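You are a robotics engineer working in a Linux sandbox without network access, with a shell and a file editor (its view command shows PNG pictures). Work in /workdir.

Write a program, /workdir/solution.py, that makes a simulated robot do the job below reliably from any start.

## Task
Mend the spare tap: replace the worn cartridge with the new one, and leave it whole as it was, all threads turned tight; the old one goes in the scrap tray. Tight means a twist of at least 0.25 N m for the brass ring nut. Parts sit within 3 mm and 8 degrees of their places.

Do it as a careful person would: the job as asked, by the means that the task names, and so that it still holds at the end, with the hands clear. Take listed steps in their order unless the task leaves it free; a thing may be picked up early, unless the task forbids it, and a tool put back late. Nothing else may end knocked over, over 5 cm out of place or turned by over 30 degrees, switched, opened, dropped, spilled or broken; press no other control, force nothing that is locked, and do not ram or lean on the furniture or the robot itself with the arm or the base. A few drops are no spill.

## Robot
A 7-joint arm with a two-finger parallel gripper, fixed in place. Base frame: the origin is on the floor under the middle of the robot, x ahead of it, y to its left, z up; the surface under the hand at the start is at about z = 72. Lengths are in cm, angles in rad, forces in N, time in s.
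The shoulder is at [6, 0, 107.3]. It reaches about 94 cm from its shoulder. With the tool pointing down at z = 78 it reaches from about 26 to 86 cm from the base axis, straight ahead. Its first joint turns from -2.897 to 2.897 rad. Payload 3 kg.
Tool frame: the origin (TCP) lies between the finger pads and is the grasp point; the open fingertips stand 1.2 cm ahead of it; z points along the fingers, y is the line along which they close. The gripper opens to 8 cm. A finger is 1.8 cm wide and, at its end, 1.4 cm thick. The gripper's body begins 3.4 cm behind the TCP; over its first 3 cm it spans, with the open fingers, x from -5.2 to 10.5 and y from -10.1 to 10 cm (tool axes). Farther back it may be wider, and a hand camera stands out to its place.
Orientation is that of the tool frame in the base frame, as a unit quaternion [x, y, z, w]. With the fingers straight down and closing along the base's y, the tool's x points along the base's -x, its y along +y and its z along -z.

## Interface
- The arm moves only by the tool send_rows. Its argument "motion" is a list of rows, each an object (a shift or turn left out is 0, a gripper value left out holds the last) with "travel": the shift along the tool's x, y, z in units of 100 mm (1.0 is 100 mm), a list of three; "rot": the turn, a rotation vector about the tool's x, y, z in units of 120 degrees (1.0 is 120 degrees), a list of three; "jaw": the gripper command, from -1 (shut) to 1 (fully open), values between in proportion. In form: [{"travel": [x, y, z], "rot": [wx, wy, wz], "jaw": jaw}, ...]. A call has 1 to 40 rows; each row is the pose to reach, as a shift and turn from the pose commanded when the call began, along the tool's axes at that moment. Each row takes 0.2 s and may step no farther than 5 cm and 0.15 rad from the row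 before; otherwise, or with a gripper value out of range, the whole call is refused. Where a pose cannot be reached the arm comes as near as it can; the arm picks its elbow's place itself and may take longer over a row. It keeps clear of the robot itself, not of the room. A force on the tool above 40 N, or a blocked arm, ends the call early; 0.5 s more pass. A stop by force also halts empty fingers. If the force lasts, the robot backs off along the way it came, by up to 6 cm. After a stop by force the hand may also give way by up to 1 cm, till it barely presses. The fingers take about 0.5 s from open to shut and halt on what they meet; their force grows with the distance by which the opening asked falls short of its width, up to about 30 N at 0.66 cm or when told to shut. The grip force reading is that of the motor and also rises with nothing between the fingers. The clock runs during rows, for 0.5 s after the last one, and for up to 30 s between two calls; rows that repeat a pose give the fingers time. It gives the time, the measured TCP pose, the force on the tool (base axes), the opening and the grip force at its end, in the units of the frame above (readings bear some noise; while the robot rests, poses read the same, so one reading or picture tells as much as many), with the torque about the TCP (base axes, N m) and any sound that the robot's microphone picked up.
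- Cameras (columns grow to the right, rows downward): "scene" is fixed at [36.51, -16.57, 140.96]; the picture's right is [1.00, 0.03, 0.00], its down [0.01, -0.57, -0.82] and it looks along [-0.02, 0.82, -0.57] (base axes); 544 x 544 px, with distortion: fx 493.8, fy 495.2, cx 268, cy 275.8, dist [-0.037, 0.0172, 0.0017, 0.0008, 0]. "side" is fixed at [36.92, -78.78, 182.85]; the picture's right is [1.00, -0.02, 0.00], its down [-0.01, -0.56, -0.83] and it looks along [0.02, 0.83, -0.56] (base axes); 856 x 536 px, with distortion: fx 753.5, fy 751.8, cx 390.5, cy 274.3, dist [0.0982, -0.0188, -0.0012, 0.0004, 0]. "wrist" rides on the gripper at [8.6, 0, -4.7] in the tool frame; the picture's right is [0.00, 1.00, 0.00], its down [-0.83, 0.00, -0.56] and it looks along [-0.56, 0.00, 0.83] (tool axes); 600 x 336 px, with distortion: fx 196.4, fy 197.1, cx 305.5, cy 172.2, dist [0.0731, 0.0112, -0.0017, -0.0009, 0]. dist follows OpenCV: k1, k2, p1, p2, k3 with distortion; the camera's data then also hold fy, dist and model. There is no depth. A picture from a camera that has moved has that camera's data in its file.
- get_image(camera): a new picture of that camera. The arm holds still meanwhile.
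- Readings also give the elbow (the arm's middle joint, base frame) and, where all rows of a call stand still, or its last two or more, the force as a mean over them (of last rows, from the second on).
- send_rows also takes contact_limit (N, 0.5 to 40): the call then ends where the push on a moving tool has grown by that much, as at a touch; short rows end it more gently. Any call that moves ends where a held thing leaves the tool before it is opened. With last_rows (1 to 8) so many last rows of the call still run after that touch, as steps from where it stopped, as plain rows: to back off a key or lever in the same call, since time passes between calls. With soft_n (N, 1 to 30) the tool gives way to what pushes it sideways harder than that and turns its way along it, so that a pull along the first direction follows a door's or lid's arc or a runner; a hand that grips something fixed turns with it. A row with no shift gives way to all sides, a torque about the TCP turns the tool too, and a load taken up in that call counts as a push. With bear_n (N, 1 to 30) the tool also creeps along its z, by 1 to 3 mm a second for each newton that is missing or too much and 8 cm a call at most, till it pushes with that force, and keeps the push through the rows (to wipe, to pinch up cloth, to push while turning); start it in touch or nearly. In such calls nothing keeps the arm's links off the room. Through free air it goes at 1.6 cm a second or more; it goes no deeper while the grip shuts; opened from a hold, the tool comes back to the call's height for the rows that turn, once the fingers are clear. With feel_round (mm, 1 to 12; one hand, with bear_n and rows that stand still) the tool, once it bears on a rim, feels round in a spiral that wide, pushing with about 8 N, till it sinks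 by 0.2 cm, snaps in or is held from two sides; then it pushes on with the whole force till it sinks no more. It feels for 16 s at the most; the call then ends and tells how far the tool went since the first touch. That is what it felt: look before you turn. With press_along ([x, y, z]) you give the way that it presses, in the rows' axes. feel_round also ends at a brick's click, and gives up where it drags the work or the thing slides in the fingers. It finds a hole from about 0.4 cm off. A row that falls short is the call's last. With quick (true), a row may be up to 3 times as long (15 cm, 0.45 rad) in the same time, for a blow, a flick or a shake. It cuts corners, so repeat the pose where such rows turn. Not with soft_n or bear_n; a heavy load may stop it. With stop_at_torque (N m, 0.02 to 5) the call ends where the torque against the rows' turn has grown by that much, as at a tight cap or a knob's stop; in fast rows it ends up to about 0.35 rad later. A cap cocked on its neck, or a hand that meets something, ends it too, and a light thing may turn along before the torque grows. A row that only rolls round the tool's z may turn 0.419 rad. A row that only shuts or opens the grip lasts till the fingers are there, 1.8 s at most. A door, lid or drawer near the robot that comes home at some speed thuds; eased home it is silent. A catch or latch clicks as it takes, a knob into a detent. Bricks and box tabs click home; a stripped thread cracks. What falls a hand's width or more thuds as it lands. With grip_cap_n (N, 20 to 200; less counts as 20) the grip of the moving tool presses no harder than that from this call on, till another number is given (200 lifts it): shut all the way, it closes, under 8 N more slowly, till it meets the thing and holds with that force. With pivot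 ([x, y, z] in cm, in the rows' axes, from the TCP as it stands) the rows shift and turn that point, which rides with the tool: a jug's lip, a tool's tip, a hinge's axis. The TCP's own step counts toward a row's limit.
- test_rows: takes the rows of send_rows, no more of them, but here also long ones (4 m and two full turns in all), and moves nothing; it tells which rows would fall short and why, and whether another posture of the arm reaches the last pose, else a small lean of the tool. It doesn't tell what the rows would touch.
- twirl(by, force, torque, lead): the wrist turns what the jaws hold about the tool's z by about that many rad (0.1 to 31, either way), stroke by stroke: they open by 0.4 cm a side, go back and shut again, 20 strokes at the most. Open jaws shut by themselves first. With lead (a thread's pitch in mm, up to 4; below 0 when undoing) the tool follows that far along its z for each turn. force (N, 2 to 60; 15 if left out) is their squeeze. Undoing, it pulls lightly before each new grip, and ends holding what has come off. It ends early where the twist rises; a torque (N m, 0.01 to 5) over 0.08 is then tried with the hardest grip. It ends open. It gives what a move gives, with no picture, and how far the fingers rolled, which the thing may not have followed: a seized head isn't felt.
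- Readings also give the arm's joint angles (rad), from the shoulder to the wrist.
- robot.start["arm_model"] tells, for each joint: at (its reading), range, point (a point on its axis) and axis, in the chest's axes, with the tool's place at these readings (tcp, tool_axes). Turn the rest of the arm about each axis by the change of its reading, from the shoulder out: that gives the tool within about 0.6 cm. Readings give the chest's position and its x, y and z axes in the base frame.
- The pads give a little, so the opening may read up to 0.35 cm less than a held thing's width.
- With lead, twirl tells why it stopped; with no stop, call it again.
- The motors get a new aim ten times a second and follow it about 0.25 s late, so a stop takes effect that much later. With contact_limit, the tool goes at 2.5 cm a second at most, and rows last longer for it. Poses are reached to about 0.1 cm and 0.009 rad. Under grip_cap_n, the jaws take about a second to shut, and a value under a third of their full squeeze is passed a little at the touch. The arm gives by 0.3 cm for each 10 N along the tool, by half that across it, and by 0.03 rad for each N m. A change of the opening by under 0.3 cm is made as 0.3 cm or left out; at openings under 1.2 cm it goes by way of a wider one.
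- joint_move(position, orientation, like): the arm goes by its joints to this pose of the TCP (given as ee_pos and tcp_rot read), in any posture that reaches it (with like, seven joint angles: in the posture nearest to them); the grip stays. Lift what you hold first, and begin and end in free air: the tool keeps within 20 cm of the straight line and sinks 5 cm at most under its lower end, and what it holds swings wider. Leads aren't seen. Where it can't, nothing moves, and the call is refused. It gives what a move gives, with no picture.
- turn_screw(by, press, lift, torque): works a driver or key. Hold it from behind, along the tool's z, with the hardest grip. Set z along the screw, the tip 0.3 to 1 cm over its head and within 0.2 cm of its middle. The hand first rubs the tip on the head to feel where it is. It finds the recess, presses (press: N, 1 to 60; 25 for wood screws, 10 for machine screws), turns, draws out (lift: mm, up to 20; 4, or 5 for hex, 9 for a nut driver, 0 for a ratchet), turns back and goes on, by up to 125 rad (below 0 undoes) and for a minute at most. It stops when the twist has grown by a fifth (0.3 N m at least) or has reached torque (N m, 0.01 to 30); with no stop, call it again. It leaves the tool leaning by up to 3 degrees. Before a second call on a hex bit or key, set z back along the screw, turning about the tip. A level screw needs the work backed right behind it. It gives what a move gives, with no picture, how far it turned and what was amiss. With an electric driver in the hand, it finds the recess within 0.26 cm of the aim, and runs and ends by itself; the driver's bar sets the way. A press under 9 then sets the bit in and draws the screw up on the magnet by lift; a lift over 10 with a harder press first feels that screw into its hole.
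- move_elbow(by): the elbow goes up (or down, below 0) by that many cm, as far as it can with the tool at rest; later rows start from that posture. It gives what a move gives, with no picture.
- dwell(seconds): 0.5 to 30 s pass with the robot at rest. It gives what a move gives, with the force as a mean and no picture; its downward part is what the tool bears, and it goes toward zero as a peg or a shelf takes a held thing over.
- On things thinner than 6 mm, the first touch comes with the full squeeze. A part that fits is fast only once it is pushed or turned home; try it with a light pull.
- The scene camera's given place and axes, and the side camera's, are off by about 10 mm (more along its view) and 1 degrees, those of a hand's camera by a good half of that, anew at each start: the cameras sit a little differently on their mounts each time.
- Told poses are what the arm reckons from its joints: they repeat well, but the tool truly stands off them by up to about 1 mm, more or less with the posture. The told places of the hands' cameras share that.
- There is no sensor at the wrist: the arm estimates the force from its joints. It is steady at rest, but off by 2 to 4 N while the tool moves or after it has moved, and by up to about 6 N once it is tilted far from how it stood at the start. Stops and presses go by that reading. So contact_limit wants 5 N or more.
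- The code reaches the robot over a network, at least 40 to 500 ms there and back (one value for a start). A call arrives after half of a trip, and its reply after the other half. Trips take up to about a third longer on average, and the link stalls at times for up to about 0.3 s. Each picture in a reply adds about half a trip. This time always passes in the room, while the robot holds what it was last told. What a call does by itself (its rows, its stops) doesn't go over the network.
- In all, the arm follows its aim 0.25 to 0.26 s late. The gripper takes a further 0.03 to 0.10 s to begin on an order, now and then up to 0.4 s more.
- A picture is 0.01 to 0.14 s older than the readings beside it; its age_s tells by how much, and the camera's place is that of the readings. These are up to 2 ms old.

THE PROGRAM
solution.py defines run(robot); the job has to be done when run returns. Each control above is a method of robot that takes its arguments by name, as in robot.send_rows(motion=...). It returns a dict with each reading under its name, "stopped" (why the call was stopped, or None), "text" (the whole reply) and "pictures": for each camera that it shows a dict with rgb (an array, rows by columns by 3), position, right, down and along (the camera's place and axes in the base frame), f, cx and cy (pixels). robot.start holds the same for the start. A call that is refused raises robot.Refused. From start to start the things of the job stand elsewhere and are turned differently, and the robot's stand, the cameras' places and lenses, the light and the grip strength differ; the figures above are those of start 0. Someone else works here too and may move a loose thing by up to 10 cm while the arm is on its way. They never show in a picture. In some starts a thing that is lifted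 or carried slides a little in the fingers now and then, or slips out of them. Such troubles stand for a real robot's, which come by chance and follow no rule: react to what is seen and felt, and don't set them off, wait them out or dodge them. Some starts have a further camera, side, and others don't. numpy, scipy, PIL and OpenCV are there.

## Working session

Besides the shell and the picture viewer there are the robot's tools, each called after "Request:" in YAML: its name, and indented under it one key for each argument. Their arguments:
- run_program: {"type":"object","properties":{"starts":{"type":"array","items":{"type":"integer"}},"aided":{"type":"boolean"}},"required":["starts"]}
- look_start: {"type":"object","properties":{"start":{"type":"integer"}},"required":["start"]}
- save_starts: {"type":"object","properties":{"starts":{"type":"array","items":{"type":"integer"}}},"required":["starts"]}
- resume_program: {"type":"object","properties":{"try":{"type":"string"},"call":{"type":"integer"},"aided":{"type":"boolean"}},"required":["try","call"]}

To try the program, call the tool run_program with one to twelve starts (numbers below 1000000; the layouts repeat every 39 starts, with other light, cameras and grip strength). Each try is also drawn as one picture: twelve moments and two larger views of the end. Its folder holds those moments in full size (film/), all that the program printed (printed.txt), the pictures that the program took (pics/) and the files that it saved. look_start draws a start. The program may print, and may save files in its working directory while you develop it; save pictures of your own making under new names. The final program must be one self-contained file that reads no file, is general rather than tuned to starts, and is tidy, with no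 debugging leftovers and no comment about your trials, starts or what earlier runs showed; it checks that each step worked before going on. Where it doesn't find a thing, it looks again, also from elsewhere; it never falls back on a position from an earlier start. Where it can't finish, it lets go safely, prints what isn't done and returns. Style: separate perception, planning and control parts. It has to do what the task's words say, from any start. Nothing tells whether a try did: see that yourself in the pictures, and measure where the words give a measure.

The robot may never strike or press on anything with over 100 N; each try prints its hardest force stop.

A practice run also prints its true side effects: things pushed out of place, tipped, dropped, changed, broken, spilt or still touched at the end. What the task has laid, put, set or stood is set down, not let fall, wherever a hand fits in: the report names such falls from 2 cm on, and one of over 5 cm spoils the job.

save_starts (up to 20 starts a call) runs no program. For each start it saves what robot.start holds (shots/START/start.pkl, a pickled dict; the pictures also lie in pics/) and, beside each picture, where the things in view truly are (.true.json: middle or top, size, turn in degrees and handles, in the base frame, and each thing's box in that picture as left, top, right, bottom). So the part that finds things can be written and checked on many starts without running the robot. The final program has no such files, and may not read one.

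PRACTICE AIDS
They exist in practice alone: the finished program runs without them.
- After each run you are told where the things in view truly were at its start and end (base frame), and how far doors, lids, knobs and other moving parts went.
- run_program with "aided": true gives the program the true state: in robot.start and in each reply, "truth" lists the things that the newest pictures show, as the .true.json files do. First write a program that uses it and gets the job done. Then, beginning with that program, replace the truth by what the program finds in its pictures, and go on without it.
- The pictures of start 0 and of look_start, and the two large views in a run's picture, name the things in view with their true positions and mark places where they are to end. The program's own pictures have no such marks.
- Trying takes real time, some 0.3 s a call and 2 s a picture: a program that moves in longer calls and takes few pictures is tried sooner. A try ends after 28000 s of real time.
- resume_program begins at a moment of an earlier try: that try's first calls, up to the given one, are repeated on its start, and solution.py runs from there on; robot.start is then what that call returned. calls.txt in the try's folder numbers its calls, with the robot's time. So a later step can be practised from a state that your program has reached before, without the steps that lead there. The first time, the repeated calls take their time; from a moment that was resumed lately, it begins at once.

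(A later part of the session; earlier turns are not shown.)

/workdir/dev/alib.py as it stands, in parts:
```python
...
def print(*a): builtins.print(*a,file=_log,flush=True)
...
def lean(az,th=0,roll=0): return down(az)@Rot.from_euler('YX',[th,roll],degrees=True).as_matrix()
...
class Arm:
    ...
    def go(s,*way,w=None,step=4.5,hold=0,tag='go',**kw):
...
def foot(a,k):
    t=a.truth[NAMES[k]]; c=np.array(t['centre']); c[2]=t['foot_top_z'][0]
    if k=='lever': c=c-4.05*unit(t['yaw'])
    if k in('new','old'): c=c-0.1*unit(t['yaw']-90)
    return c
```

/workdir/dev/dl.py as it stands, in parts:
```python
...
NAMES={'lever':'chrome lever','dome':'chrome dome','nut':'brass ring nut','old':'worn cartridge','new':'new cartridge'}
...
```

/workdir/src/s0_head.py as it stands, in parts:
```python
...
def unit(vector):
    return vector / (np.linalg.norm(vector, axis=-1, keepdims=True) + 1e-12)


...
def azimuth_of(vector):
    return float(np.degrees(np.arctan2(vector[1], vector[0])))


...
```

```bash
cd /workdir && cat dev/alib.py dev/a2.py; cat dev/dl.py; cat dev/mk.sh
```

```text
import numpy as np, cv2, pickle, builtins
_log=open('log.txt','w')
def print(*a): builtins.print(*a,file=_log,flush=True)
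from scipy.spatial.transform import Rotation as Rot
np.set_printoptions(precision=2, suppress=True, linewidth=160)
Z=np.array([0,0,1.])
def unit(az): a=np.radians(az); return np.array([np.cos(a),np.sin(a),0])
def down(az):
    x=unit(az); return np.column_stack([x,np.cross(-Z,x),-Z])
def lean(az,th=0,roll=0): return down(az)@Rot.from_euler('YX',[th,roll],degrees=True).as_matrix()
class Lost(Exception): pass
class Arm:
    def __init__(s,robot):
        s.robot=robot; s.truth={}; s.n=0; s.held=None; s.take(robot.start,'start')
    def see(s,rep,tag):
        t=rep.get('truth') or []
        if isinstance(t,dict): t=t['things']
        for th in t:
            if 'top' in th: th=dict(th,name='floor')
            o=s.truth.get(th['name']); c=th.get('centre',th.get('top'))
            if o and th['name']!=s.held:
                d=np.array(c)-o.get('centre',o.get('top'))
                if np.linalg.norm(d)>0.35: print('   !! MOVED',th['name'],d,'yaw',o['yaw'],th['yaw'],'tilt',th.get('tilt'),'during',tag,'tcp',s.p)
            s.truth[th['name']]=th
    def take(s,rep,tag=''):
        s.last=rep; s.p=np.array(rep['ee_pos'],float); s.R=Rot.from_quat(rep['tcp_rot']).as_matrix()
        az=np.degrees(np.arctan2(s.R[1,0],s.R[0,0])); mid=275-np.degrees(rep['joint angles'][6])
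        s.az=az+360*round((mid-az)/360); s.w=rep['gripper_width']; s.F=np.array(rep['ft_force'])
        s.see(rep,tag)
        extra=[t for t in rep['text'].split('\n')[7:] if not t.startswith(('joint','elbow','chest','stopped','mean','grasp_f'))] if tag!='start' else ''
        h=''
        if not s.held: s.prev=None
        if s.held:
            t=s.truth[s.held]; cur=np.r_[(np.array(t['centre'])-s.p)@s.R,t['tilt']/12]
            if getattr(s,'prev',None) is not None and s.w<5.6 and np.abs(cur-s.prev).max()>0.22: print('   !! SLID',s.held,cur-s.prev,tag)
            s.prev=cur if rep['grasp_force']>10 else None
            h='held %s yaw %.0f tilt %d'%((np.array(t['centre'])-s.p)@s.R,(t['yaw']-s.az)%360,t['tilt'])
        print('%-9s t%.0f p%s az %.1f q7 %.2f el %.0f F%s Tz %.2f w %.2f g %.0f'%(tag,rep['time_s'],s.p,s.az,rep['joint angles'][6],rep['elbow'][2],s.F,rep['wrist_torque'][2],s.w,rep['grasp_force']),h,(rep.get('stopped') or '')[:50],extra or '')
        return rep
    def go(s,*way,w=None,step=4.5,hold=0,tag='go',**kw):
        poses=[]; p,az=s.p,s.az
        for q,b in way:
            q=np.array(q,float); b=az if b is None else b
            n=max(1,int(np.ceil(max(np.linalg.norm(q-p)/step,abs(b-az)/7.5))))
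            poses+=[(p+(q-p)*k/n,az+(b-az)*k/n) for k in range(1,n+1)]; p,az=q,b
        poses+=poses[-1:]*hold
        p0,R0=s.p,s.R
        for i in range(0,len(poses),40):
            rows=[{'travel':(R0.T@(p-p0)/10).tolist(),'rot':(Rot.from_matrix(R0.T@down(a)).as_rotvec()/np.radians(120)).tolist()} for p,a in poses[i:i+40]]
            if w is not None: rows[0]['jaw']=w/4-1
            rep=s.take(s.robot.send_rows(motion=rows,**kw),tag)
            if rep['stopped']: break
            p0,R0=poses[i:i+40][-1][0],down(poses[i:i+40][-1][1])
        if s.held and s.w<0.3: raise Lost()
        return rep
    def to(s,p,R=None,w=None,step=4.0,rstep=0.13,hold=0,tag='to',**kw):
        p=np.array(p,float); R=s.R if R is None else R; rv=Rot.from_matrix(s.R.T@R).as_rotvec()
        n=max(1,int(np.ceil(max(np.linalg.norm(p-s.p)/step,np.linalg.norm(rv)/rstep)))); assert n+hold<=40
        rows=[{'travel':(s.R.T@(p-s.p)/10*k/n).tolist(),'rot':(rv*k/n/np.radians(120)).tolist()} for k in list(range(1,n+1))+[n]*hold]
        if w is not None: rows[0]['jaw']=w/4-1
        return s.take(s.robot.send_rows(motion=rows,**kw),tag)
    def jaw(s,w): return s.take(s.robot.send_rows(motion=[{'jaw':w/4-1}]*3),'jaw')
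    def call(s,name,**kw): return s.take(getattr(s.robot,name)(**kw),name)
    def pic(s,name,cam='wrist'):
        rep=s.robot.get_image(camera=cam); s.see(rep,'pic'); pc=rep['pictures'][cam]
        ok,png=cv2.imencode('.png',pc['rgb'][...,::-1]); f='p%02d_%s'%(s.n,name); s.n+=1
        open(f+'.png','wb').write(png.tobytes())
        pickle.dump({'pic':{k:v for k,v in pc.items() if k!='rgb'},'ee':s.p,'R':s.R,'w':s.w,'truth':dict(s.truth)},open(f+'.pkl','wb'))
NAMES={'lever':'chrome lever','dome':'chrome dome','nut':'brass ring nut','old':'worn cartridge','new':'new cartridge'}
GRIP={'lever':1.75,'dome':1.7,'nut':1.7,'old':6.35,'new':6.35}
SEAT={'lever':86.85,'dome':84.25,'nut':84.3,'old':82.2,'new':82.2}
def foot(a,k):
    t=a.truth[NAMES[k]]; c=np.array(t['centre']); c[2]=t['foot_top_z'][0]
    if k=='lever': c=c-4.05*unit(t['yaw'])
    if k in('new','old'): c=c-0.1*unit(t['yaw']-90)
    return c
def run(robot):
    a=Arm(robot)
    try: job(a); builtins.print('done')
    except Lost:
        print('LOST',a.held,a.p,a.truth[a.held]); k=a.held; a.held=None
        a.call('dwell',seconds=3); a.jaw(8); a.go((np.r_[a.p[:2],100],None)); a.pic('lost'); a.pic('lost','scene'); print('LOST at rest',a.truth[k])
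def job(a):
    c=foot(a,'dome')*[1,1,0]; U,V=unit(-45),unit(45)
    P=lambda u,v,z:c+u*U+v*V+z*Z
    a.go((P(2,-8,105),225)); a.pic('survey')
    a.go((P(0,-8,95),225)); a.pic('survey')
    a.go((P(0,-2,101),225),(P(-3,0,101),315)); a.pic('survey')
    a.go((P(0,0,100),225)); a.pic('survey')
    a.go((P(0,0,100),135)); a.pic('survey')
    def axis():
        t=a.truth.get('spare tap')
        return (np.array(t['centre'])-5.25*unit(t['yaw']))*[1,1,0] if t else c
    def dy(): return a.truth['spare tap']['yaw']+45 if 'spare tap' in a.truth else 0
    park={'lever':(2,-21),'dome':(-10,-20),'nut':(-20,-20)}
    def stroke(da,lead=0,step=15,tag='stroke',dz=0,**kw):
        n=int(np.ceil(abs(da)/step)); rows=[{'travel':[0,0,(dz-lead*da/360)*i/n/10],'rot':[0,0,-da*i/n/120]} for i in range(1,n+1)]
        return a.take(a.robot.send_rows(motion=rows,**kw),tag)
    def off(k,az):
        a.go((axis()+96*Z,az),w=8); a.go((axis()+(SEAT[k]+GRIP[k]+4)*Z,az)); a.pic(k+'_on_tap')
        a.go((axis()+(SEAT[k]+GRIP[k])*Z,az),step=1,hold=1,w=4 if k=='old' else 8)
        a.held=NAMES[k]; a.jaw(0)
        if k=='nut':
            for i in range(7):
                room=np.degrees(a.last['joint angles'][6]+3.5)
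                stroke(min(room,290),0.2); print('nut',a.truth[NAMES[k]]['foot_top_z'],'tap yaw',dy())
                if i>=3:
                    z=a.p[2]; r=a.go((a.p+0.8*Z,None),step=0.1,contact_limit=6,tag='try')
                    if not r['stopped']: break
                a.jaw(6.5); stroke(-np.degrees(1.9-a.last['joint angles'][6]),step=22); a.jaw(0)
        else:
            a.go((a.p+0.9*Z,None),step=0.3,tag='pull')
        a.go((np.r_[a.p[:2],94],None),step=2,tag='lift'); a.pic(k+'_lifted')
    def put(k,xy,z,az):
        a.go((np.r_[xy[:2],94],az),(np.r_[xy[:2],z+GRIP[k]+1.5],az),tag='carry',step=3)
        a.go((np.r_[xy[:2],z+GRIP[k]-1.5],az),step=0.4,contact_limit=6,tag='set')
        a.jaw(4 if k=='old' else 8); a.held=None
        a.go((a.p+6*Z,None)); a.pic(k+'_parked'); a.go((np.r_[a.p[:2],96],None))
    def pick(k,az):
        for i in range(3):
            f=foot(a,k); a.go((np.r_[f[:2],96],az),w=8); a.pic(k+'_far')
            f=foot(a,k); a.go((f+(GRIP[k]+6)*Z,az)); a.pic(k+'_near')
            if np.linalg.norm(f-foot(a,k))>0.3: a.go((np.r_[a.p[:2],96],None)); continue
            if k=='lever': az=135+a.truth[NAMES[k]]['yaw']+45
            a.go((f+(GRIP[k]+2.5)*Z,az),step=2); a.pic(k+'_close')
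            if np.linalg.norm(f-foot(a,k))>0.3: a.go((np.r_[a.p[:2],96],None)); continue
            a.go((f+GRIP[k]*Z,az),step=1,hold=1)
            if np.linalg.norm(f-foot(a,k))>0.3: a.go((np.r_[a.p[:2],96],None)); continue
            break
        a.held=NAMES[k]; a.jaw(0); a.pic(k+'_picked')
        a.go((np.r_[a.p[:2],94.5],None),tag='lift',step=3)
    def fit(k,az,z):
        az+=dy()
        a.go((axis()+94.5*Z,az),tag='carry',step=3); a.pic(k+'_over')
        off=(foot(a,k)-a.p)*[1,1,0]; off*=np.linalg.norm(off)>0.15; t=axis()-off
        a.go((t+z*Z,az),step=1)
        home=SEAT[k]+(a.p-foot(a,k))[2]+(0.6 if k=='nut' else 0)
        a.go((t+(home-0.6)*Z,az),step=0.4,contact_limit=6,tag='insert')
        if a.p[2]>home+0.4:
            a.take(a.robot.send_rows(motion=[{}]*3,bear_n=8,feel_round=4),'FEEL')
        if a.p[2]>home+0.4: print('BLOCKED',k); raise Lost()
        if k!='nut':
            r=a.take(a.robot.send_rows(motion=[{}]*10,bear_n=15 if k=='new' else 30,soft_n=3),'BEAR'); print(a.truth[NAMES[k]])
            if k!='new' and 'heard' not in r['text']:
                print('NOSNAP',k)
                for i in range(3): a.go((a.p-0.2*Z,None),step=0.1,hold=2,tag='PUSH')
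    def leave(k):
        a.jaw(8); a.held=None; a.go((np.r_[a.p[:2],93.5],None)); a.pic(k+'_fitted'); print(a.truth[NAMES[k]]); a.go((np.r_[a.p[:2],96],None))
    off('lever',135); put('lever',P(*park['lever'],0),72,135)
    off('dome',225); put('dome',P(*park['dome'],0),72,225)
    off('nut',135); put('nut',P(*park['nut'],0),72,300)
    off('old',225+dy()); put('old',np.array(a.truth['floor']['top']),73.4,225)
    rib=a.truth[NAMES['new']]['yaw']-90
    opts=[(rib+90*k-135)%360+135 for k in range(4)]; az=min(opts,key=lambda z:abs(z-190)); fz=(az-rib+225-130)%360+130
    print('rib',rib,'az',az,'fit',fz)
    pick('new',az); fit('new',fz,92.5); leave('new')
    pick('nut',300); fit('nut',300,91.5); a.jaw(6)
    for i in range(4):
        r=a.call('twirl',by=12,force=15,lead=2,torque=0.35); print(a.truth[NAMES['nut']],'tap yaw',dy())
        if r['stopped']: break
    a.go((np.r_[a.p[:2],86.1],300)); base=[]
    for i in range(8): base.append(stroke(-3,tag='base')['wrist_torque'][2])
    stroke(24); a.jaw(0); a.go((a.p-0.35*Z,None),hold=1); T=[]; Y=[]
    for i in range(8): T.append(stroke(-3,tag='tight')['wrist_torque'][2]); Y.append((a.truth[NAMES['nut']]['yaw'],dy()))
    print('TORQUE',np.array(base),np.array(T)-base,Y,a.last['grasp_force'])
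    leave('nut')
    for k,az,z in[('dome',225,91.5),('lever',135,91.7)]:
        pick(k,az); fit(k,az,z); leave(k)
    a.go((P(0,-8,105),225)); a.pic('end'); print(a.truth)
import sys,glob,pickle,time,json
exec(''.join(open(f).read() for f in sorted(glob.glob('/workdir/src/s[0-3]*.py'))))
np.set_printoptions(precision=2,suppress=True,linewidth=200)
def ld(f):
    d=pickle.load(open(f,'rb')); d['pic']['rgb']=cv2.imread(f[:-4]+'.png')[...,::-1].copy(); return d
RUNS=sorted(glob.glob('/workdir/runs/015_*')+glob.glob('/workdir/runs/020_*'),key=lambda r:int(r.split('start')[1]))
import os
if os.path.exists('/workdir/dev/cal.pkl'):
    CAL={k:(v[0],Pose(*v[1]),Pose(*v[2])) for k,v in pickle.load(open('/workdir/dev/cal.pkl','rb')).items()}
NAMES={'lever':'chrome lever','dome':'chrome dome','nut':'brass ring nut','old':'worn cartridge','new':'new cartridge'}
DROPS=sorted(glob.glob('/workdir/runs/022_*'),key=lambda r:int(r.split('start')[1]))
def truepose(t,k):
    t=t[NAMES[k]]; c=np.array(t['centre']); c[2]=t['foot_top_z'][0]; y=t['yaw']
    if k=='lever': c=c-4.05*heading(y)
    if k in('new','old'): y-=90; c=c-0.1*heading(y)
    return standing(c,y)
def tile(ims,cols,out='/workdir/v/m.png'):
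    ims=list(ims)
    while len(ims)%cols: ims.append(np.zeros_like(ims[0]))
    cv2.imwrite(out,np.vstack([np.hstack(ims[i:i+cols]) for i in range(0,len(ims),cols)]))
def crop(v,centre,half,size,img=None,gain=1.3):
    q=v.project(np.array(centre)); h=half*v.focal[0]/max(v.pose.local(centre)[2],3); S=size/2/h
    M=np.array([[S,0,size/2-q[0]*S],[0,S,size/2-q[1]*S]])
    src=v.rgb[...,::-1]*gain if img is None else np.dstack([img]*3) if img.ndim==2 else img
    return np.clip(cv2.warpAffine(src.astype(np.float32),M,(size,size),flags=cv2.INTER_CUBIC),0,255).astype(np.uint8),M
def dots(im,M,px,col=(0,255,255),r=1):
    for p in px@M[:,:2].T+M[:,2]: cv2.circle(im,tuple(np.round(p*8).astype(int).tolist()),int(r*8),col,-1,cv2.LINE_AA,3)
SOL={'lever':lever_solids,'dome':dome_solids,'nut':nut_solids,'old':cartridge_solids('brown'),'new':cartridge_solids('blue')}
_w={}
def wood_of(r):
    if r not in _w:
        mount,m,b=CAL[r]; v=View(ld(r+'/p00_survey.pkl')['pic'],mount)
        _w[r]=np.median(lookup(np.dstack([v.redness,v.blueness]),v.project(m.world(lattice(span(24,2),[-14,-16,-18],[0])))),0)
    return _w[r]
def view_of(f,tap=True,extra=[]):
    r=os.path.dirname(f); d=ld(f); v=View(d['pic'],CAL[r][0]); B=bench_of(r); T=Pose(d['ee'],d['R'])
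    grade_colours(v,wood_of(r),B,[T.world(x) for x in fingers(d['w'])]+[B.tap.world(x) for x in ([TAP_BODY] if tap else [])+[SPOUT,LEAFLET[::50]]]+extra); return v,d
def bench_of(r):
    mount,m,b=CAL[r]; return Bench(m,b,Pose(m.world(TRAY_ON_MAT),m.R))
def contour(skin,P,v):
    sight=unit(P.local(v.pose.p)-skin.points); cs=(sight*skin.normals).sum(1)
    ok=skin.clear(sight)&(cs>0)
    return v.project(P.world(skin.points[ok]))
PART={'lever':LEVER,'dome':DOME,'nut':NUT,'old':WORN,'new':NEW}
#!/bin/bash
cat /workdir/dev/alib.py /workdir/dev/$1 > /workdir/solution.py
```

View /workdir/start0/pics/000_scene.png

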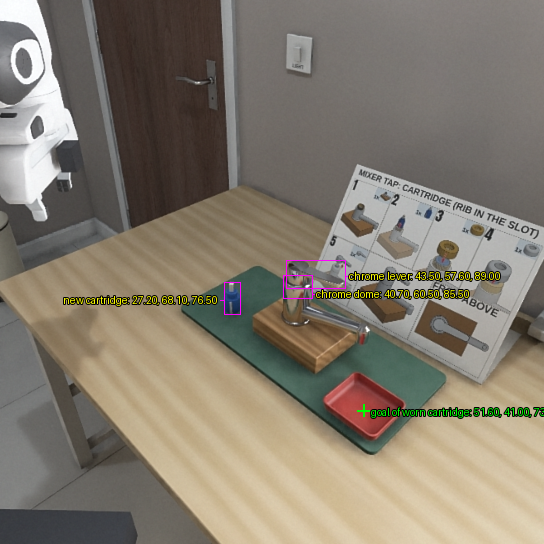

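```bash
cd /workdir && cat dev/t2.py dev/t7.py dev/t11.py dev/t12.py; cat dev/e15.py; cat dev/mont.py; sed -n 1,200p runs/020_start10/log.txt | cut -c1-220 | head -150
```

```text
from dl import *
out={}
for r in RUNS+DROPS:
    D=[ld(f) for f in sorted(glob.glob(r+'/p0*survey.pkl'))]; V=[View(d['pic']) for d in D]
    c=np.array(D[0]['truth']['chrome dome']['centre'])*[1,1,0]
    t0=time.time()
    g=standing(c+2*heading(-45)+[2,-3,72],-41)
    mat,f1=search_slab(V[0],MAT,g,V[0].green,6,8)
    blk,f2=search_slab(V[0],BLOCK,mat.shifted(UP),1-V[0].green,6,12)
    (m,b),mount,med,n=fit_slabs(V,[MAT,BLOCK],[mat,blk],np.zeros(6),True)
    out[r]=(mount,m,b)
    print(r[-8:],'%.2f %.2f'%(f1,f2),(mat.p-m.p)[:2],(blk.p-b.p)[:2],'mount',mount[:3],np.degrees(mount[3:]),'med %.2f n %d'%(med,n),'tap',(b.world(TAP_ON_BLOCK)-c)[:2],'%.2f %.2f'%(b.yaw+45,m.yaw+45),m.local(b.p)[:2],'%.1fs'%(time.time()-t0))
pickle.dump({k:(v[0],(v[1].p,v[1].R),(v[2].p,v[2].R)) for k,v in out.items()},open('cal.pkl','wb'))
from dl import *
rows={}
for r in RUNS[::2]:
    B=bench_of(r)
    for f in sorted(glob.glob(r+'/p*.pkl')):
        tag=f.split('/')[-1][4:-4]; k=tag.split('_')[0]
        if not tag.endswith(('far','near','parked','close')) or k=='old': continue
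        v,d=view_of(f); T=truepose(d['truth'],k); t0=time.time()
        P,s,a=find_upright(PART[k],[v],B,T.p+[1,1,0],6)
        e=np.r_[((P.p-T.p)@d['R'])[:2],((P.p-d['ee'])@d['R'])[:2],wrap(P.yaw-T.yaw)*PART[k].keyed,s/a,a,time.time()-t0]
        if abs(e[:2]).max()>.4 or abs(e[4])>12: print(f[-32:],e)
        rows.setdefault(tag,[]).append(e)
for k,v in rows.items():
    v=np.array(v); print('%-14s n%2d median'%(k,len(v)),np.median(v,0),'mad',np.median(abs(v-np.median(v,0)),0)[:5]*1.5,'min',v.min(0)[5])
from dl import *
ims=[]
for r in DROPS[int(sys.argv[1])::2]:
    B=bench_of(r)
    for k in PART:
        fs=sorted(glob.glob(r+'/p*_%s_look.pkl'%k))
        if not fs: continue
        V,D=zip(*[view_of(f) for f in fs[:3]]); t=D[0]['truth'][NAMES[k]]; c=np.array(t['centre'])
        if c[2]>85: continue
        t0=time.time(); P,s,a=find_fallen(PART[k],V,B,c,5)
        e=P.world({'lever':[4.05,0,2.15],'dome':[0,0,1.3],'nut':[0,0,.95]}.get(k,[0,0,3.45]))-c
        bad=abs(P.tilt-t['tilt'])>10 or abs(e).max()>.5
        print(r[-7:],'%-5s tilt %3d vs %3d'%(k,P.tilt,t['tilt']),e,'q %.2f area %.0f  %.1fs'%(s/a,a,time.time()-t0),'BAD'*int(bad))
        if bad:
            im,M=crop(V[1],c,7,300); dots(im,M,contour(PART[k].coarse,P,V[1]),r=.8); ims.append(im)
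if ims: tile(ims,6,"/workdir/v/m%s.png"%sys.argv[1])
from dl import *
for r in RUNS+DROPS:
    V,D=zip(*[view_of(f) for f in sorted(glob.glob(r+'/p0*survey.pkl'))]); T=truepose(D[0]['truth'],'new')
    P,s,a=find_upright(NEW,V,bench_of(r),T.p+[2,2,0],8)
    az,q=find_rib(V,P.p); o=[find_rib([v],P.p) for v in V]
    print(r[-7:],(P.p-T.p),'%.2f'%(s/a),'rib %4d err %4d q %.2f'%(wrap(T.yaw+45),wrap(az-T.yaw),q),' '.join('%4d %.2f'%(wrap(a-T.yaw),q) for a,q in o))
def run(robot):
    a=Arm(robot)
    try: job(a); builtins.print('done')
    except Lost:
        print('LOST',a.held,a.p,a.truth[a.held]); k=a.held; a.held=None
        a.call('dwell',seconds=3); a.jaw(8); a.go((np.r_[a.p[:2],100],None)); a.pic('lost'); a.pic('lost','scene'); print('LOST at rest',a.truth[k])
def job(a):
    c=foot(a,'dome')*[1,1,0]; U,V=unit(-45),unit(45)
    P=lambda u,v,z:c+u*U+v*V+z*Z
    a.go((P(2,-8,105),225)); a.pic('survey')
    a.go((P(0,-8,95),225)); a.pic('survey')
    a.go((P(0,-2,101),225),(P(-3,0,101),315)); a.pic('survey')
    a.go((P(0,0,100),225)); a.pic('survey')
    a.go((P(0,0,100),135)); a.pic('survey')
    def axis():
        t=a.truth.get('spare tap')
        return (np.array(t['centre'])-5.25*unit(t['yaw']))*[1,1,0] if t else c
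    def dy(): return a.truth['spare tap']['yaw']+45 if 'spare tap' in a.truth else 0
    park={'lever':(2,-21),'dome':(-10,-20),'nut':(-20,-20)}
    def stroke(da,lead=0,step=15,tag='stroke',dz=0,**kw):
        n=int(np.ceil(abs(da)/step)); rows=[{'travel':[0,0,(dz-lead*da/360)*i/n/10],'rot':[0,0,-da*i/n/120]} for i in range(1,n+1)]
        return a.take(a.robot.send_rows(motion=rows,**kw),tag)
    def off(k,az):
        a.go((axis()+96*Z,az),w=8); a.go((axis()+(SEAT[k]+GRIP[k]+4)*Z,az)); a.pic(k+'_on_tap')
        a.go((axis()+(SEAT[k]+GRIP[k])*Z,az),step=1,hold=1,w=4 if k=='old' else 8)
        a.held=NAMES[k]; a.jaw(0)
        if k=='nut':
            for i in range(7):
                room=np.degrees(a.last['joint angles'][6]+3.5)
                stroke(min(room,290),0.2); print('nut',a.truth[NAMES[k]]['foot_top_z'],'tap yaw',dy())
                if i>=3:
                    z=a.p[2]; r=a.go((a.p+0.8*Z,None),step=0.1,contact_limit=6,tag='try')
                    if not r['stopped']: break
                a.jaw(6.5); stroke(-np.degrees(1.9-a.last['joint angles'][6]),step=22); a.jaw(0)
        else:
            a.go((a.p+0.9*Z,None),step=0.3,tag='pull')
        a.go((np.r_[a.p[:2],94],None),step=2,tag='lift'); a.pic(k+'_lifted')
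    rng=np.random.default_rng(int(abs(a.robot.start['ee_pos'][0]*1000)))
    spots=[(2,-21),(-10,-20),(-20,-16),(12,-17),(-4,-9.5),(7,-4),(-14,-8),(-3,-14)]
    order=rng.permutation(len(spots)); cnt=[0]
    def drop(k):
        u,v=spots[order[cnt[0]]]; cnt[0]+=1
        az=a.az if k=='lever' else 330
        if k=='lever' and v>-12: u,v=-2,-13
        z=94 if v>-12 else rng.uniform(82,92)
        try:
            a.go((P(u,v,95),az)); 
            if v<-12: a.to(P(u,v,z),lean(az,rng.uniform(10,70),rng.uniform(-30,30)))
            else: a.to(P(u,v,z),lean(az,rng.uniform(0,20),rng.uniform(-15,15)))
        except Lost: pass
        a.held=None; a.jaw(8); a.call('dwell',seconds=2); a.to(P(u,v,99),down(az)); a.pic('x','scene'); a.pic(k+'_over')
        t=a.truth[NAMES[k]]; print('REST',k,t); f=np.array(t['centre'])*[1,1,0]
        if t['centre'][2]<70: return
        loc=np.array([(f-c)@U,(f-c)@V]); h=96 if abs(loc[1])<14 else 90
        for az in (135,255,375):
            a.go((f+96*Z,az),(f+h*Z,az)); a.pic(k+'_look')
        if loc[1]<-12 or loc[0]<-14:
            a.go((f+h*Z,270),(f+(t['centre'][2]+7)*Z,270)); a.pic(k+'_look')
        a.go((np.r_[a.p[:2],98],None))
    for k,az in(('lever',135),('dome',225),('nut',135),('old',225)):
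        try: off(k,az)
        except Lost: a.held=None; a.jaw(8); a.go((np.r_[a.p[:2],98],None)); off(k,az)
        drop(k)
    f=foot(a,'new'); rib=a.truth[NAMES['new']]['yaw']-90; az=(rib-180)%90+180
    a.go((np.r_[f[:2],96],az),w=8); a.go((f+12*Z,az)); a.pic('new_near'); a.call('dwell',seconds=2); a.pic('new_near'); f=foot(a,'new')
    a.go((f+12*Z,az),(f+6.35*Z,az),step=2); a.jaw(0); a.go((np.r_[a.p[:2],95],None)); drop('new')
    for u,v,z,az in((2,-8,105,225),(0,-14,104,225),(-10,-10,104,135),(10,-10,104,315)):
        a.go((P(u,v,z),az)); a.pic('all')
    print(a.truth)
import sys, cv2, numpy as np
# mont.py out cols scale [crop x0,y0,x1,y1|-] files...
out,cols,sc,crop=sys.argv[1],int(sys.argv[2]),float(sys.argv[3]),sys.argv[4]
ims=[]
for f in sys.argv[5:]:
    im=cv2.imread(f)
    if crop!='-':
        x0,y0,x1,y1=map(int,crop.split(',')); im=im[y0:y1,x0:x1]
    im=cv2.resize(im,None,fx=sc,fy=sc,interpolation=cv2.INTER_CUBIC if sc>1 else cv2.INTER_AREA)
    cv2.putText(im,'/'.join(f.split('/')[-2:])[-30:],(3,14),0,0.45,(0,255,255),1)
    ims.append(im)
h=max(i.shape[0] for i in ims); w=max(i.shape[1] for i in ims)
ims=[cv2.copyMakeBorder(i,0,h-i.shape[0],0,w-i.shape[1],0) for i in ims]
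while len(ims)%cols: ims.append(np.zeros_like(ims[0]))
cv2.imwrite(out,np.vstack([np.hstack(ims[i:i+cols]) for i in range(0,len(ims),cols)]))
start     t0 p[ 43.01  22.36 108.41] az 180.0 q7 0.54 el 140 F[0. 0. 0.] Tz 0.00 w 8.00 g 0   
go        t2 p[ 54.05  49.9  105.02] az 225.0 q7 0.07 el 132 F[-1.3  1.7  0.1] Tz -0.03 w 8.00 g 0   
go        t3 p[52.66 51.22 95.06] az 224.8 q7 0.11 el 130 F[-0.4  0.8  0.2] Tz -0.01 w 8.00 g 0   
go        t7 p[ 56.18  59.03 100.93] az 315.3 q7 -1.39 el 121 F[-2.   1.9  0. ] Tz -0.12 w 8.00 g 0   
go        t10 p[58.3  56.84 99.98] az 224.7 q7 0.10 el 122 F[-2.1  2.2  1.1] Tz -0.05 w 8.00 g 0   
go        t14 p[ 58.32  56.98 100.05] az 135.0 q7 1.60 el 122 F[-1.2  3.5  1.6] Tz -0.24 w 8.00 g 0   
go        t14 p[58.27 56.91 96.04] az 135.1 q7 1.59 el 121 F[-1.1  3.2  0.4] Tz -0.23 w 8.00 g 0   
go        t15 p[58.28 56.9  92.52] az 135.1 q7 1.59 el 120 F[-0.4  2.3 -0.9] Tz -0.20 w 8.00 g 0   
go        t17 p[58.29 56.91 88.62] az 135.1 q7 1.59 el 119 F[0.3 2.1 0. ] Tz -0.01 w 8.00 g 0   
jaw       t18 p[58.3  56.91 88.61] az 135.1 q7 1.59 el 119 F[0.3 2.  0.2] Tz -0.01 w 4.39 g 42 held [-4.11 -0.01 -0.39] yaw 180 tilt 0  
   !! SLID chrome lever [-0.    0.08  0.82  0.  ] pull
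pull      t20 p[58.34 56.95 89.53] az 135.1 q7 1.59 el 119 F[-0.8 -0.1 -0.7] Tz -0.14 w 4.33 g 40 held [-4.11  0.07  0.42] yaw 181 tilt 0  ['heard: pop']
lift      t21 p[58.29 56.91 93.96] az 135.1 q7 1.59 el 121 F[-1.1  2.  -2.2] Tz -0.18 w 4.33 g 41 held [-4.04  0.07  0.47] yaw 181 tilt 0  
   !! SLID chrome lever [-0.03  0.53  0.47  0.5 ] carry
carry     t25 p[44.8  40.75 75.25] az 135.1 q7 1.52 el 128 F[-1.4  1.1  0.8] Tz -0.05 w 4.31 g 39 held [-4.07  0.59  0.94] yaw 188 tilt 6  
   !! SLID chrome lever [ 0.02 -0.01 -0.47 -0.42] set
set       t26 p[44.92 40.74 74.69] az 135.1 q7 1.52 el 128 F[-1.1  3.5  1.5] Tz 0.09 w 4.29 g 39 held [-4.05  0.59  0.47] yaw 188 tilt 1 stopped in row 4: the force on the tool changed by 
jaw       t28 p[44.82 40.72 74.69] az 135.1 q7 1.52 el 128 F[-1.   4.6  0.5] Tz 0.02 w 8.00 g 0 held [-4.1   0.67  0.47] yaw 188 tilt 0  
go        t29 p[44.79 40.67 80.73] az 134.9 q7 1.54 el 131 F[-0.4  2.1 -1.2] Tz 0.02 w 8.00 g 0   
go        t30 p[44.79 40.7  96.04] az 135.0 q7 1.58 el 137 F[0.3 3.4 0. ] Tz -0.21 w 8.00 g 0   
go        t33 p[58.35 56.93 95.96] az 225.1 q7 0.08 el 121 F[-1.3  1.1  0.1] Tz 0.07 w 8.00 g 0   
go        t34 p[58.35 56.95 89.97] az 225.0 q7 0.09 el 120 F[-1.6  2.8  0.5] Tz -0.16 w 8.00 g 0   
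go        t36 p[58.23 56.87 85.96] az 225.0 q7 0.09 el 118 F[-0.4  2.4  0.2] Tz 0.08 w 8.00 g 0   
jaw       t38 p[58.26 56.84 85.95] az 224.7 q7 0.10 el 118 F[-2.4 -2.3  0.7] Tz 0.00 w 5.42 g 42 held [-0.07  0.02  0.45] yaw 90 tilt 0  
pull      t39 p[58.16 56.95 86.83] az 224.7 q7 0.10 el 119 F[-0.3  1.4 -2.3] Tz -0.02 w 5.42 g 42 held [-0.13 -0.06  0.43] yaw 90 tilt 1  ['heard: pop']
lift      t40 p[58.24 56.92 94.01] az 224.7 q7 0.09 el 121 F[ 0.5  1.9 -1.1] Tz -0.01 w 5.42 g 42 held [-0.1   0.02  0.41] yaw 90 tilt 0  
carry     t44 p[37.09 49.88 75.25] az 225.1 q7 0.34 el 127 F[-1.2  2.9  1.4] Tz -0.19 w 5.42 g 42 held [-0.09  0.08  0.45] yaw 91 tilt 0  
set       t46 p[37.12 49.83 73.75] az 225.0 q7 0.34 el 126 F[-0.6  3.6  0.9] Tz -0.06 w 5.42 g 42 held [-0.11 -0.01  0.45] yaw 91 tilt 0 stopped in row 6: the force on the tool changed by 
jaw       t48 p[37.03 49.81 73.77] az 225.0 q7 0.34 el 126 F[0.  3.1 1. ] Tz 0.00 w 8.00 g 0 held [-0.18 -0.06  0.47] yaw 91 tilt 0  
go        t48 p[37.04 49.72 79.68] az 225.0 q7 0.33 el 130 F[-0.7  1.3 -1.3] Tz -0.08 w 8.00 g 0   
go        t50 p[37.06 49.78 96.06] az 225.0 q7 0.27 el 136 F[-0.8  2.9 -0.6] Tz -0.14 w 8.00 g 0   
go        t53 p[58.25 56.87 95.99] az 134.8 q7 1.59 el 121 F[-1.5  2.5 -0.4] Tz -0.20 w 8.00 g 0   
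go        t54 p[58.3  56.97 90.06] az 135.0 q7 1.59 el 120 F[-2.1  2.9  0.5] Tz 0.05 w 8.00 g 0   
go        t56 p[58.27 56.91 85.96] az 135.0 q7 1.59 el 118 F[-1.4  1.6  1.6] Tz -0.06 w 8.00 g 0   
jaw       t58 p[58.27 56.94 85.96] az 135.0 q7 1.58 el 118 F[-4.2  6.1  7.5] Tz 0.03 w 4.83 g 42 held [-0.05 -0.01  0.76] yaw 180 tilt 0  
stroke    t62 p[58.28 56.96 86.12] az 425.3 q7 -3.20 el 116 F[ 0.7  5.9 -0.5] Tz 0.04 w 4.83 g 42 held [-0.05  0.04  0.72] yaw 180 tilt 0  
nut [84.4, 86.4] tap yaw 0.0
jaw       t64 p[58.28 56.97 86.12] az 425.6 q7 -3.20 el 116 F[-1.4  2.3 -0.3] Tz 0.00 w 6.52 g 0 held [-0.06  0.05  0.72] yaw 180 tilt 0  
stroke    t67 p[58.33 56.84 86.13] az 132.4 q7 1.61 el 118 F[-2.2  1.3  0.6] Tz -0.15 w 6.52 g 0 held [0.06 0.02 0.73] yaw 114 tilt 0  
jaw       t69 p[58.31 56.86 86.11] az 132.7 q7 1.61 el 118 F[1.2 3.5 0.1] Tz -0.16 w 4.79 g 42 held [0.04 0.02 0.71] yaw 113 tilt 0  
stroke    t73 p[58.23 56.88 86.28] az 422.9 q7 -3.16 el 116 F[-4.1  0.8 -0.5] Tz -0.06 w 4.79 g 42 held [0.05 0.05 0.68] yaw 113 tilt 0  
nut [84.6, 86.5] tap yaw 0.0
jaw       t74 p[58.33 56.86 86.26] az 422.9 q7 -3.17 el 116 F[-0.7  1.2 -0.7] Tz -0.06 w 6.48 g 0 held [ 0.02 -0.04  0.66] yaw 113 tilt 0  
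stroke    t78 p[58.32 56.83 86.24] az 132.1 q7 1.61 el 118 F[-0.8  1.8  0.5] Tz -0.04 w 6.48 g 0 held [0.06 0.03 0.64] yaw 44 tilt 0  
jaw       t79 p[58.32 56.85 86.27] az 132.4 q7 1.61 el 118 F[0.8 1.9 0.3] Tz -0.05 w 4.69 g 42 held [0.05 0.02 0.67] yaw 44 tilt 0  
stroke    t84 p[58.24 56.86 86.42] az 422.5 q7 -3.16 el 116 F[-5.   1.9 -1. ] Tz 0.03 w 4.69 g 42 held [0.06 0.03 0.72] yaw 43 tilt 0  
nut [84.8, 86.7] tap yaw 0.0
jaw       t85 p[58.32 56.89 86.44] az 422.5 q7 -3.16 el 116 F[-0.6  1.8  0.5] Tz 0.01 w 6.50 g 0 held [ 0.   -0.02  0.74] yaw 43 tilt 0  
stroke    t89 p[58.29 56.87 86.4 ] az 131.8 q7 1.63 el 118 F[0.4 2.7 0.1] Tz -0.01 w 6.50 g 0 held [0.01 0.03 0.7 ] yaw 334 tilt 0  
jaw       t90 p[58.3  56.87 86.4 ] az 132.2 q7 1.62 el 118 F[ 1.1  2.4 -0.3] Tz -0.04 w 4.81 g 42 held [0.02 0.02 0.7 ] yaw 334 tilt 0  
stroke    t95 p[58.26 56.88 86.53] az 422.5 q7 -3.15 el 116 F[ 0.6  3.5 -1.3] Tz -0.11 w 4.81 g 42 held [0.04 0.03 0.73] yaw 334 tilt 0  
nut [84.9, 86.8] tap yaw 0.0
try       t97 p[58.26 56.88 87.35] az 422.3 q7 -3.15 el 116 F[ 0.3  2.9 -2.6] Tz -0.05 w 4.81 g 41 held [0.04 0.02 0.65] yaw 335 tilt 0  
   !! SLID brass ring nut [ 0.05 -0.07  7.34  0.  ] lift
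lift      t98 p[58.27 56.79 93.79] az 422.3 q7 -3.17 el 119 F[-1.4  1.9 -2.1] Tz -0.11 w 0.00 g 32 held [ 0.08 -0.04  7.99] yaw 338 tilt 0 stopped in row 4: the held thing left the tool; th 
LOST brass ring nut [58.27 56.79 93.79] {'name': 'brass ring nut', 'centre': [58.3, 56.9, 85.8], 'size': [4.9, 4.9, 1.9], 'yaw': 40.0, 'tilt': 0, 'foot_top_z': [84.9, 86.8]}
dwell     t102 p[58.29 56.8  93.77] az 422.3 q7 -3.17 el 119 F[ 0.   1.8 -1.4] Tz -0.11 w 0.00 g 32   
jaw       t103 p[58.29 56.8  93.78] az 422.3 q7 -3.17 el 119 F[ 0.   1.7 -1.6] Tz -0.11 w 8.00 g 0   
go        t104 p[58.3  56.78 99.97] az 422.3 q7 -3.20 el 120 F[-1.   2.6 -0.3] Tz -0.10 w 8.00 g 0   
LOST at rest {'name': 'brass ring nut', 'centre': [58.3, 56.9, 85.8], 'size': [4.9, 4.9, 1.9], 'yaw': 40.0, 'tilt': 0, 'foot_top_z': [84.9, 86.8]}
```

```bash
cd /workdir/dev && cat > t14.py <<'E'
from dl import *
for i in range(39):
    s=pickle.load(open('/workdir/shots/%d/start.pkl'%i,'rb'))
    t={x['name']:x for x in (lambda j:j['things'] if isinstance(j,dict) else j)(json.load(open(glob.glob('/workdir/shots/%d/pics/*scene.true.json'%i)[0])))}
    c=np.array(t['chrome dome']['centre']); sh=np.array(s['arm_model']['point'][1])+s['chest position']
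    n=np.array(t['new cartridge']['centre']) if 'new cartridge' in t else c*0
    print(i,sh,c[:2],'r %.0f b %.0f'%(np.hypot(*(c-sh)[:2]),azimuth_of(c-sh)),'new r %.0f b %.0f'%(np.hypot(*(n-sh)[:2]),azimuth_of(n-sh)),list(s['pictures']),[k for k in t if k not in NAMES.values()])
E
OMP_NUM_THREADS=1 python t14.py
cat > e16.py <<'E'
def run(robot):
    a=Arm(robot)
    c=foot(a,'dome')*[1,1,0]; U,V=unit(-45),unit(45)
    P=lambda u,v,z:c+u*U+v*V+z*Z
    a.go((P(0,-20,98),270))
    def test(*poses):
        rows=[{'travel':(a.R.T@(p-a.p)/10).tolist(),'rot':(Rot.from_matrix(a.R.T@R).as_rotvec()/np.radians(120)).tolist()} for p,R in poses]
        r=robot.test_rows(motion=rows); builtins.print({k:v for k,v in r.items() if k!='truth'})
    test((P(0,-20,80),lean(330,0)),(P(0,-20,75),lean(330,60)))
    test((P(0,-20,80),lean(330,0)),(P(0,40,75),lean(330,0)))
    test((P(0,-20,90),lean(330,0)),(P(0,-20,90),lean(405,0)),(P(0,-20,75),lean(405,80)))
E
cd .. && dev/mk.sh e16.py
```

```text
0 [  6.02   0.01 107.29] [40.7 60.5] r 70 b 60 new r 71 b 73 ['scene', 'wrist', 'side'] ['scrap tray']
1 [  5.98   0.   107.32] [51.3 64. ] r 78 b 55 new r 78 b 63 ['scene', 'wrist', 'side'] ['scrap tray']
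2 [  6.01   0.01 107.31] [51.3 56.9] r 73 b 51 new r 75 b 62 ['scene', 'wrist', 'side'] ['scrap tray']
3 [  6.     0.   107.31] [44.2 64. ] r 75 b 59 new r 74 b 68 ['scene', 'wrist', 'side'] ['scrap tray']
4 [  6.     0.02 107.31] [47.7 60.5] r 73 b 55 new r 74 b 66 ['scene', 'wrist', 'side'] ['scrap tray']
5 [  6.01   0.   107.32] [44.2 64. ] r 75 b 59 new r 74 b 68 ['scene', 'wrist', 'side'] ['scrap tray']
6 [  6.     0.   107.32] [54.8 60.5] r 78 b 51 new r 79 b 61 ['scene', 'wrist', 'side'] ['scrap tray']
7 [  6.01   0.   107.31] [51.3 49.9] r 67 b 48 new r 67 b 61 ['scene', 'wrist', 'side'] ['scrap tray']
8 [  6.01   0.01 107.32] [47.7 46.3] r 62 b 48 new r 61 b 62 ['scene', 'wrist', 'side'] ['scrap tray', 'spare tap', 'green work board']
9 [  6.01  -0.01 107.31] [40.7 53.4] r 64 b 57 new r 67 b 70 ['scene', 'wrist', 'side'] ['scrap tray', 'spare tap', 'green work board']
10 [  6.     0.01 107.31] [58.3 56.9] r 77 b 47 new r 75 b 59 ['scene', 'wrist', 'side'] ['scrap tray']
11 [  6.02   0.   107.31] [44.2 64. ] r 75 b 59 new r 77 b 70 ['scene', 'wrist', 'side'] ['scrap tray']
12 [  6.    0.  107.3] [40.7 60.5] r 70 b 60 new r 75 b 75 ['scene', 'wrist', 'side'] ['scrap tray']
13 [  5.99  -0.01 107.29] [51.3 56.9] r 73 b 51 new r 74 b 64 ['scene', 'wrist', 'side'] ['scrap tray']
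14 [  6.    -0.01 107.3 ] [40.7 67.5] r 76 b 63 new r 81 b 76 ['scene', 'wrist', 'side'] ['scrap tray']
15 [  6.     0.   107.31] [47.7 60.5] r 73 b 55 new r 74 b 67 ['scene', 'wrist', 'side'] ['scrap tray']
16 [  6.01   0.01 107.3 ] [44.2 64. ] r 75 b 59 new r 76 b 71 ['scene', 'wrist', 'side'] ['scrap tray']
17 [  5.99   0.   107.3 ] [58.3 56.9] r 77 b 47 new r 75 b 59 ['scene', 'wrist', 'side'] ['scrap tray']
18 [  5.99   0.   107.3 ] [54.8 60.5] r 78 b 51 new r 77 b 63 ['scene', 'wrist', 'side'] ['scrap tray']
19 [  6.01   0.   107.31] [47.7 67.5] r 79 b 58 new r 84 b 70 ['scene', 'wrist', 'side'] ['scrap tray', 'spare tap']
20 [  6.02   0.   107.29] [44.2 56.9] r 69 b 56 new r 71 b 70 ['scene', 'wrist', 'side'] ['scrap tray']
21 [  6.     0.01 107.3 ] [40.7 60.5] r 70 b 60 new r 72 b 72 ['scene', 'wrist', 'side'] ['scrap tray', 'spare tap', 'green work board']
22 [  5.99  -0.01 107.3 ] [51.3 56.9] r 73 b 51 new r 72 b 62 ['scene', 'wrist', 'side'] ['scrap tray']
23 [  6.01   0.   107.29] [47.7 67.5] r 79 b 58 new r 81 b 70 ['scene', 'wrist', 'side'] ['scrap tray']
24 [  5.99   0.01 107.31] [54.8 53.4] r 72 b 48 new r 72 b 57 ['scene', 'wrist', 'side'] ['scrap tray']
25 [  6.02  -0.02 107.29] [47.7 67.5] r 79 b 58 new r 82 b 70 ['scene', 'wrist', 'side'] ['scrap tray']
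26 [  5.99   0.   107.3 ] [47.7 67.5] r 79 b 58 new r 84 b 69 ['scene', 'wrist', 'side'] ['scrap tray']
27 [  6.     0.01 107.31] [54.8 60.5] r 78 b 51 new r 77 b 61 ['scene', 'wrist', 'side'] ['scrap tray']
28 [  6.     0.01 107.3 ] [51.3 64. ] r 78 b 55 new r 78 b 63 ['scene', 'wrist', 'side'] ['scrap tray']
29 [  5.99   0.02 107.28] [47.7 53.4] r 68 b 52 new r 69 b 66 ['scene', 'wrist', 'side'] ['scrap tray']
30 [  6.01   0.   107.3 ] [54.8 60.5] r 78 b 51 new r 80 b 61 ['scene', 'wrist', 'side'] ['scrap tray']
31 [  6.    -0.01 107.3 ] [40.7 67.5] r 76 b 63 new r 76 b 71 ['scene', 'wrist', 'side'] ['scrap tray']
32 [  6.     0.   107.28] [47.7 46.3] r 62 b 48 new r 64 b 65 ['scene', 'wrist', 'side'] ['scrap tray']
33 [  6.     0.   107.31] [51.3 64. ] r 78 b 55 new r 80 b 64 ['scene', 'wrist', 'side'] ['scrap tray']
34 [  6.     0.   107.31] [54.8 60.5] r 78 b 51 new r 79 b 60 ['scene', 'wrist', 'side'] ['scrap tray']
35 [  5.99   0.   107.29] [47.7 67.5] r 79 b 58 new r 82 b 67 ['scene', 'wrist', 'side'] ['scrap tray']
36 [  5.99  -0.01 107.31] [47.7 60.5] r 73 b 55 new r 76 b 65 ['scene', 'wrist', 'side'] ['scrap tray', 'spare tap', 'green work board']
37 [  6.    0.  107.3] [47.7 53.4] r 68 b 52 new r 69 b 64 ['scene', 'wrist', 'side'] ['scrap tray']
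38 [  5.99   0.01 107.3 ] [47.7 60.5] r 73 b 55 new r 78 b 68 ['scene', 'wrist', 'side'] ['scrap tray']
```

Request:
run_program:
  starts: [1]
  aided: true

```text
start 1: the program ran to its end; ended at 3 s after 4 calls; force stops 0; side effects: none; picture: runs/023_start1/film.png
truly, at the start (base frame, cm): new cartridge middle [41.3, 69.7, 76.5], turned 123.0 degrees; chrome dome middle [51.3, 64.0, 85.5], turned -45.0 degrees; chrome lever middle [54.1, 61.1, 89.0], turned -45.0 degrees; scrap tray top [62.2, 44.5, 73.4], turned -45.0 degrees
truly, at the end (base frame, cm): new cartridge middle [41.3, 69.7, 76.5], turned 123.0 degrees; chrome dome middle [51.3, 64.0, 85.5], turned -45.0 degrees; chrome lever middle [54.1, 61.1, 89.0], turned -45.0 degrees; scrap tray top [62.2, 44.5, 73.4], turned -45.0 degrees; spare tap middle [55.0, 60.3, 79.3], turned -45.0 degrees; green work board middle [52.7, 62.6, 72.5], turned -45.0 degrees; scrap tray middle [62.2, 44.5, 74.1], turned -45.0 degrees
{'stopped': None, 'text': 'every row is in reach', 'every row is in reach': '', 'pictures': {}}
{'stopped': None, 'text': 'would fall short: row 2 (row 2: the arm is stretched; short by 38.3 cm and 0.0 rad; no clear posture reaches the last pose from here)', 'would fall short': 'row 2 (row 2: the arm is stretched; short by 38.3 cm and 0.0 rad; no clear posture reaches the last pose from here)', 'pictures': {}}
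{'stopped': None, 'text': 'every row is in reach', 'every row is in reach': '', 'pictures': {}}
```

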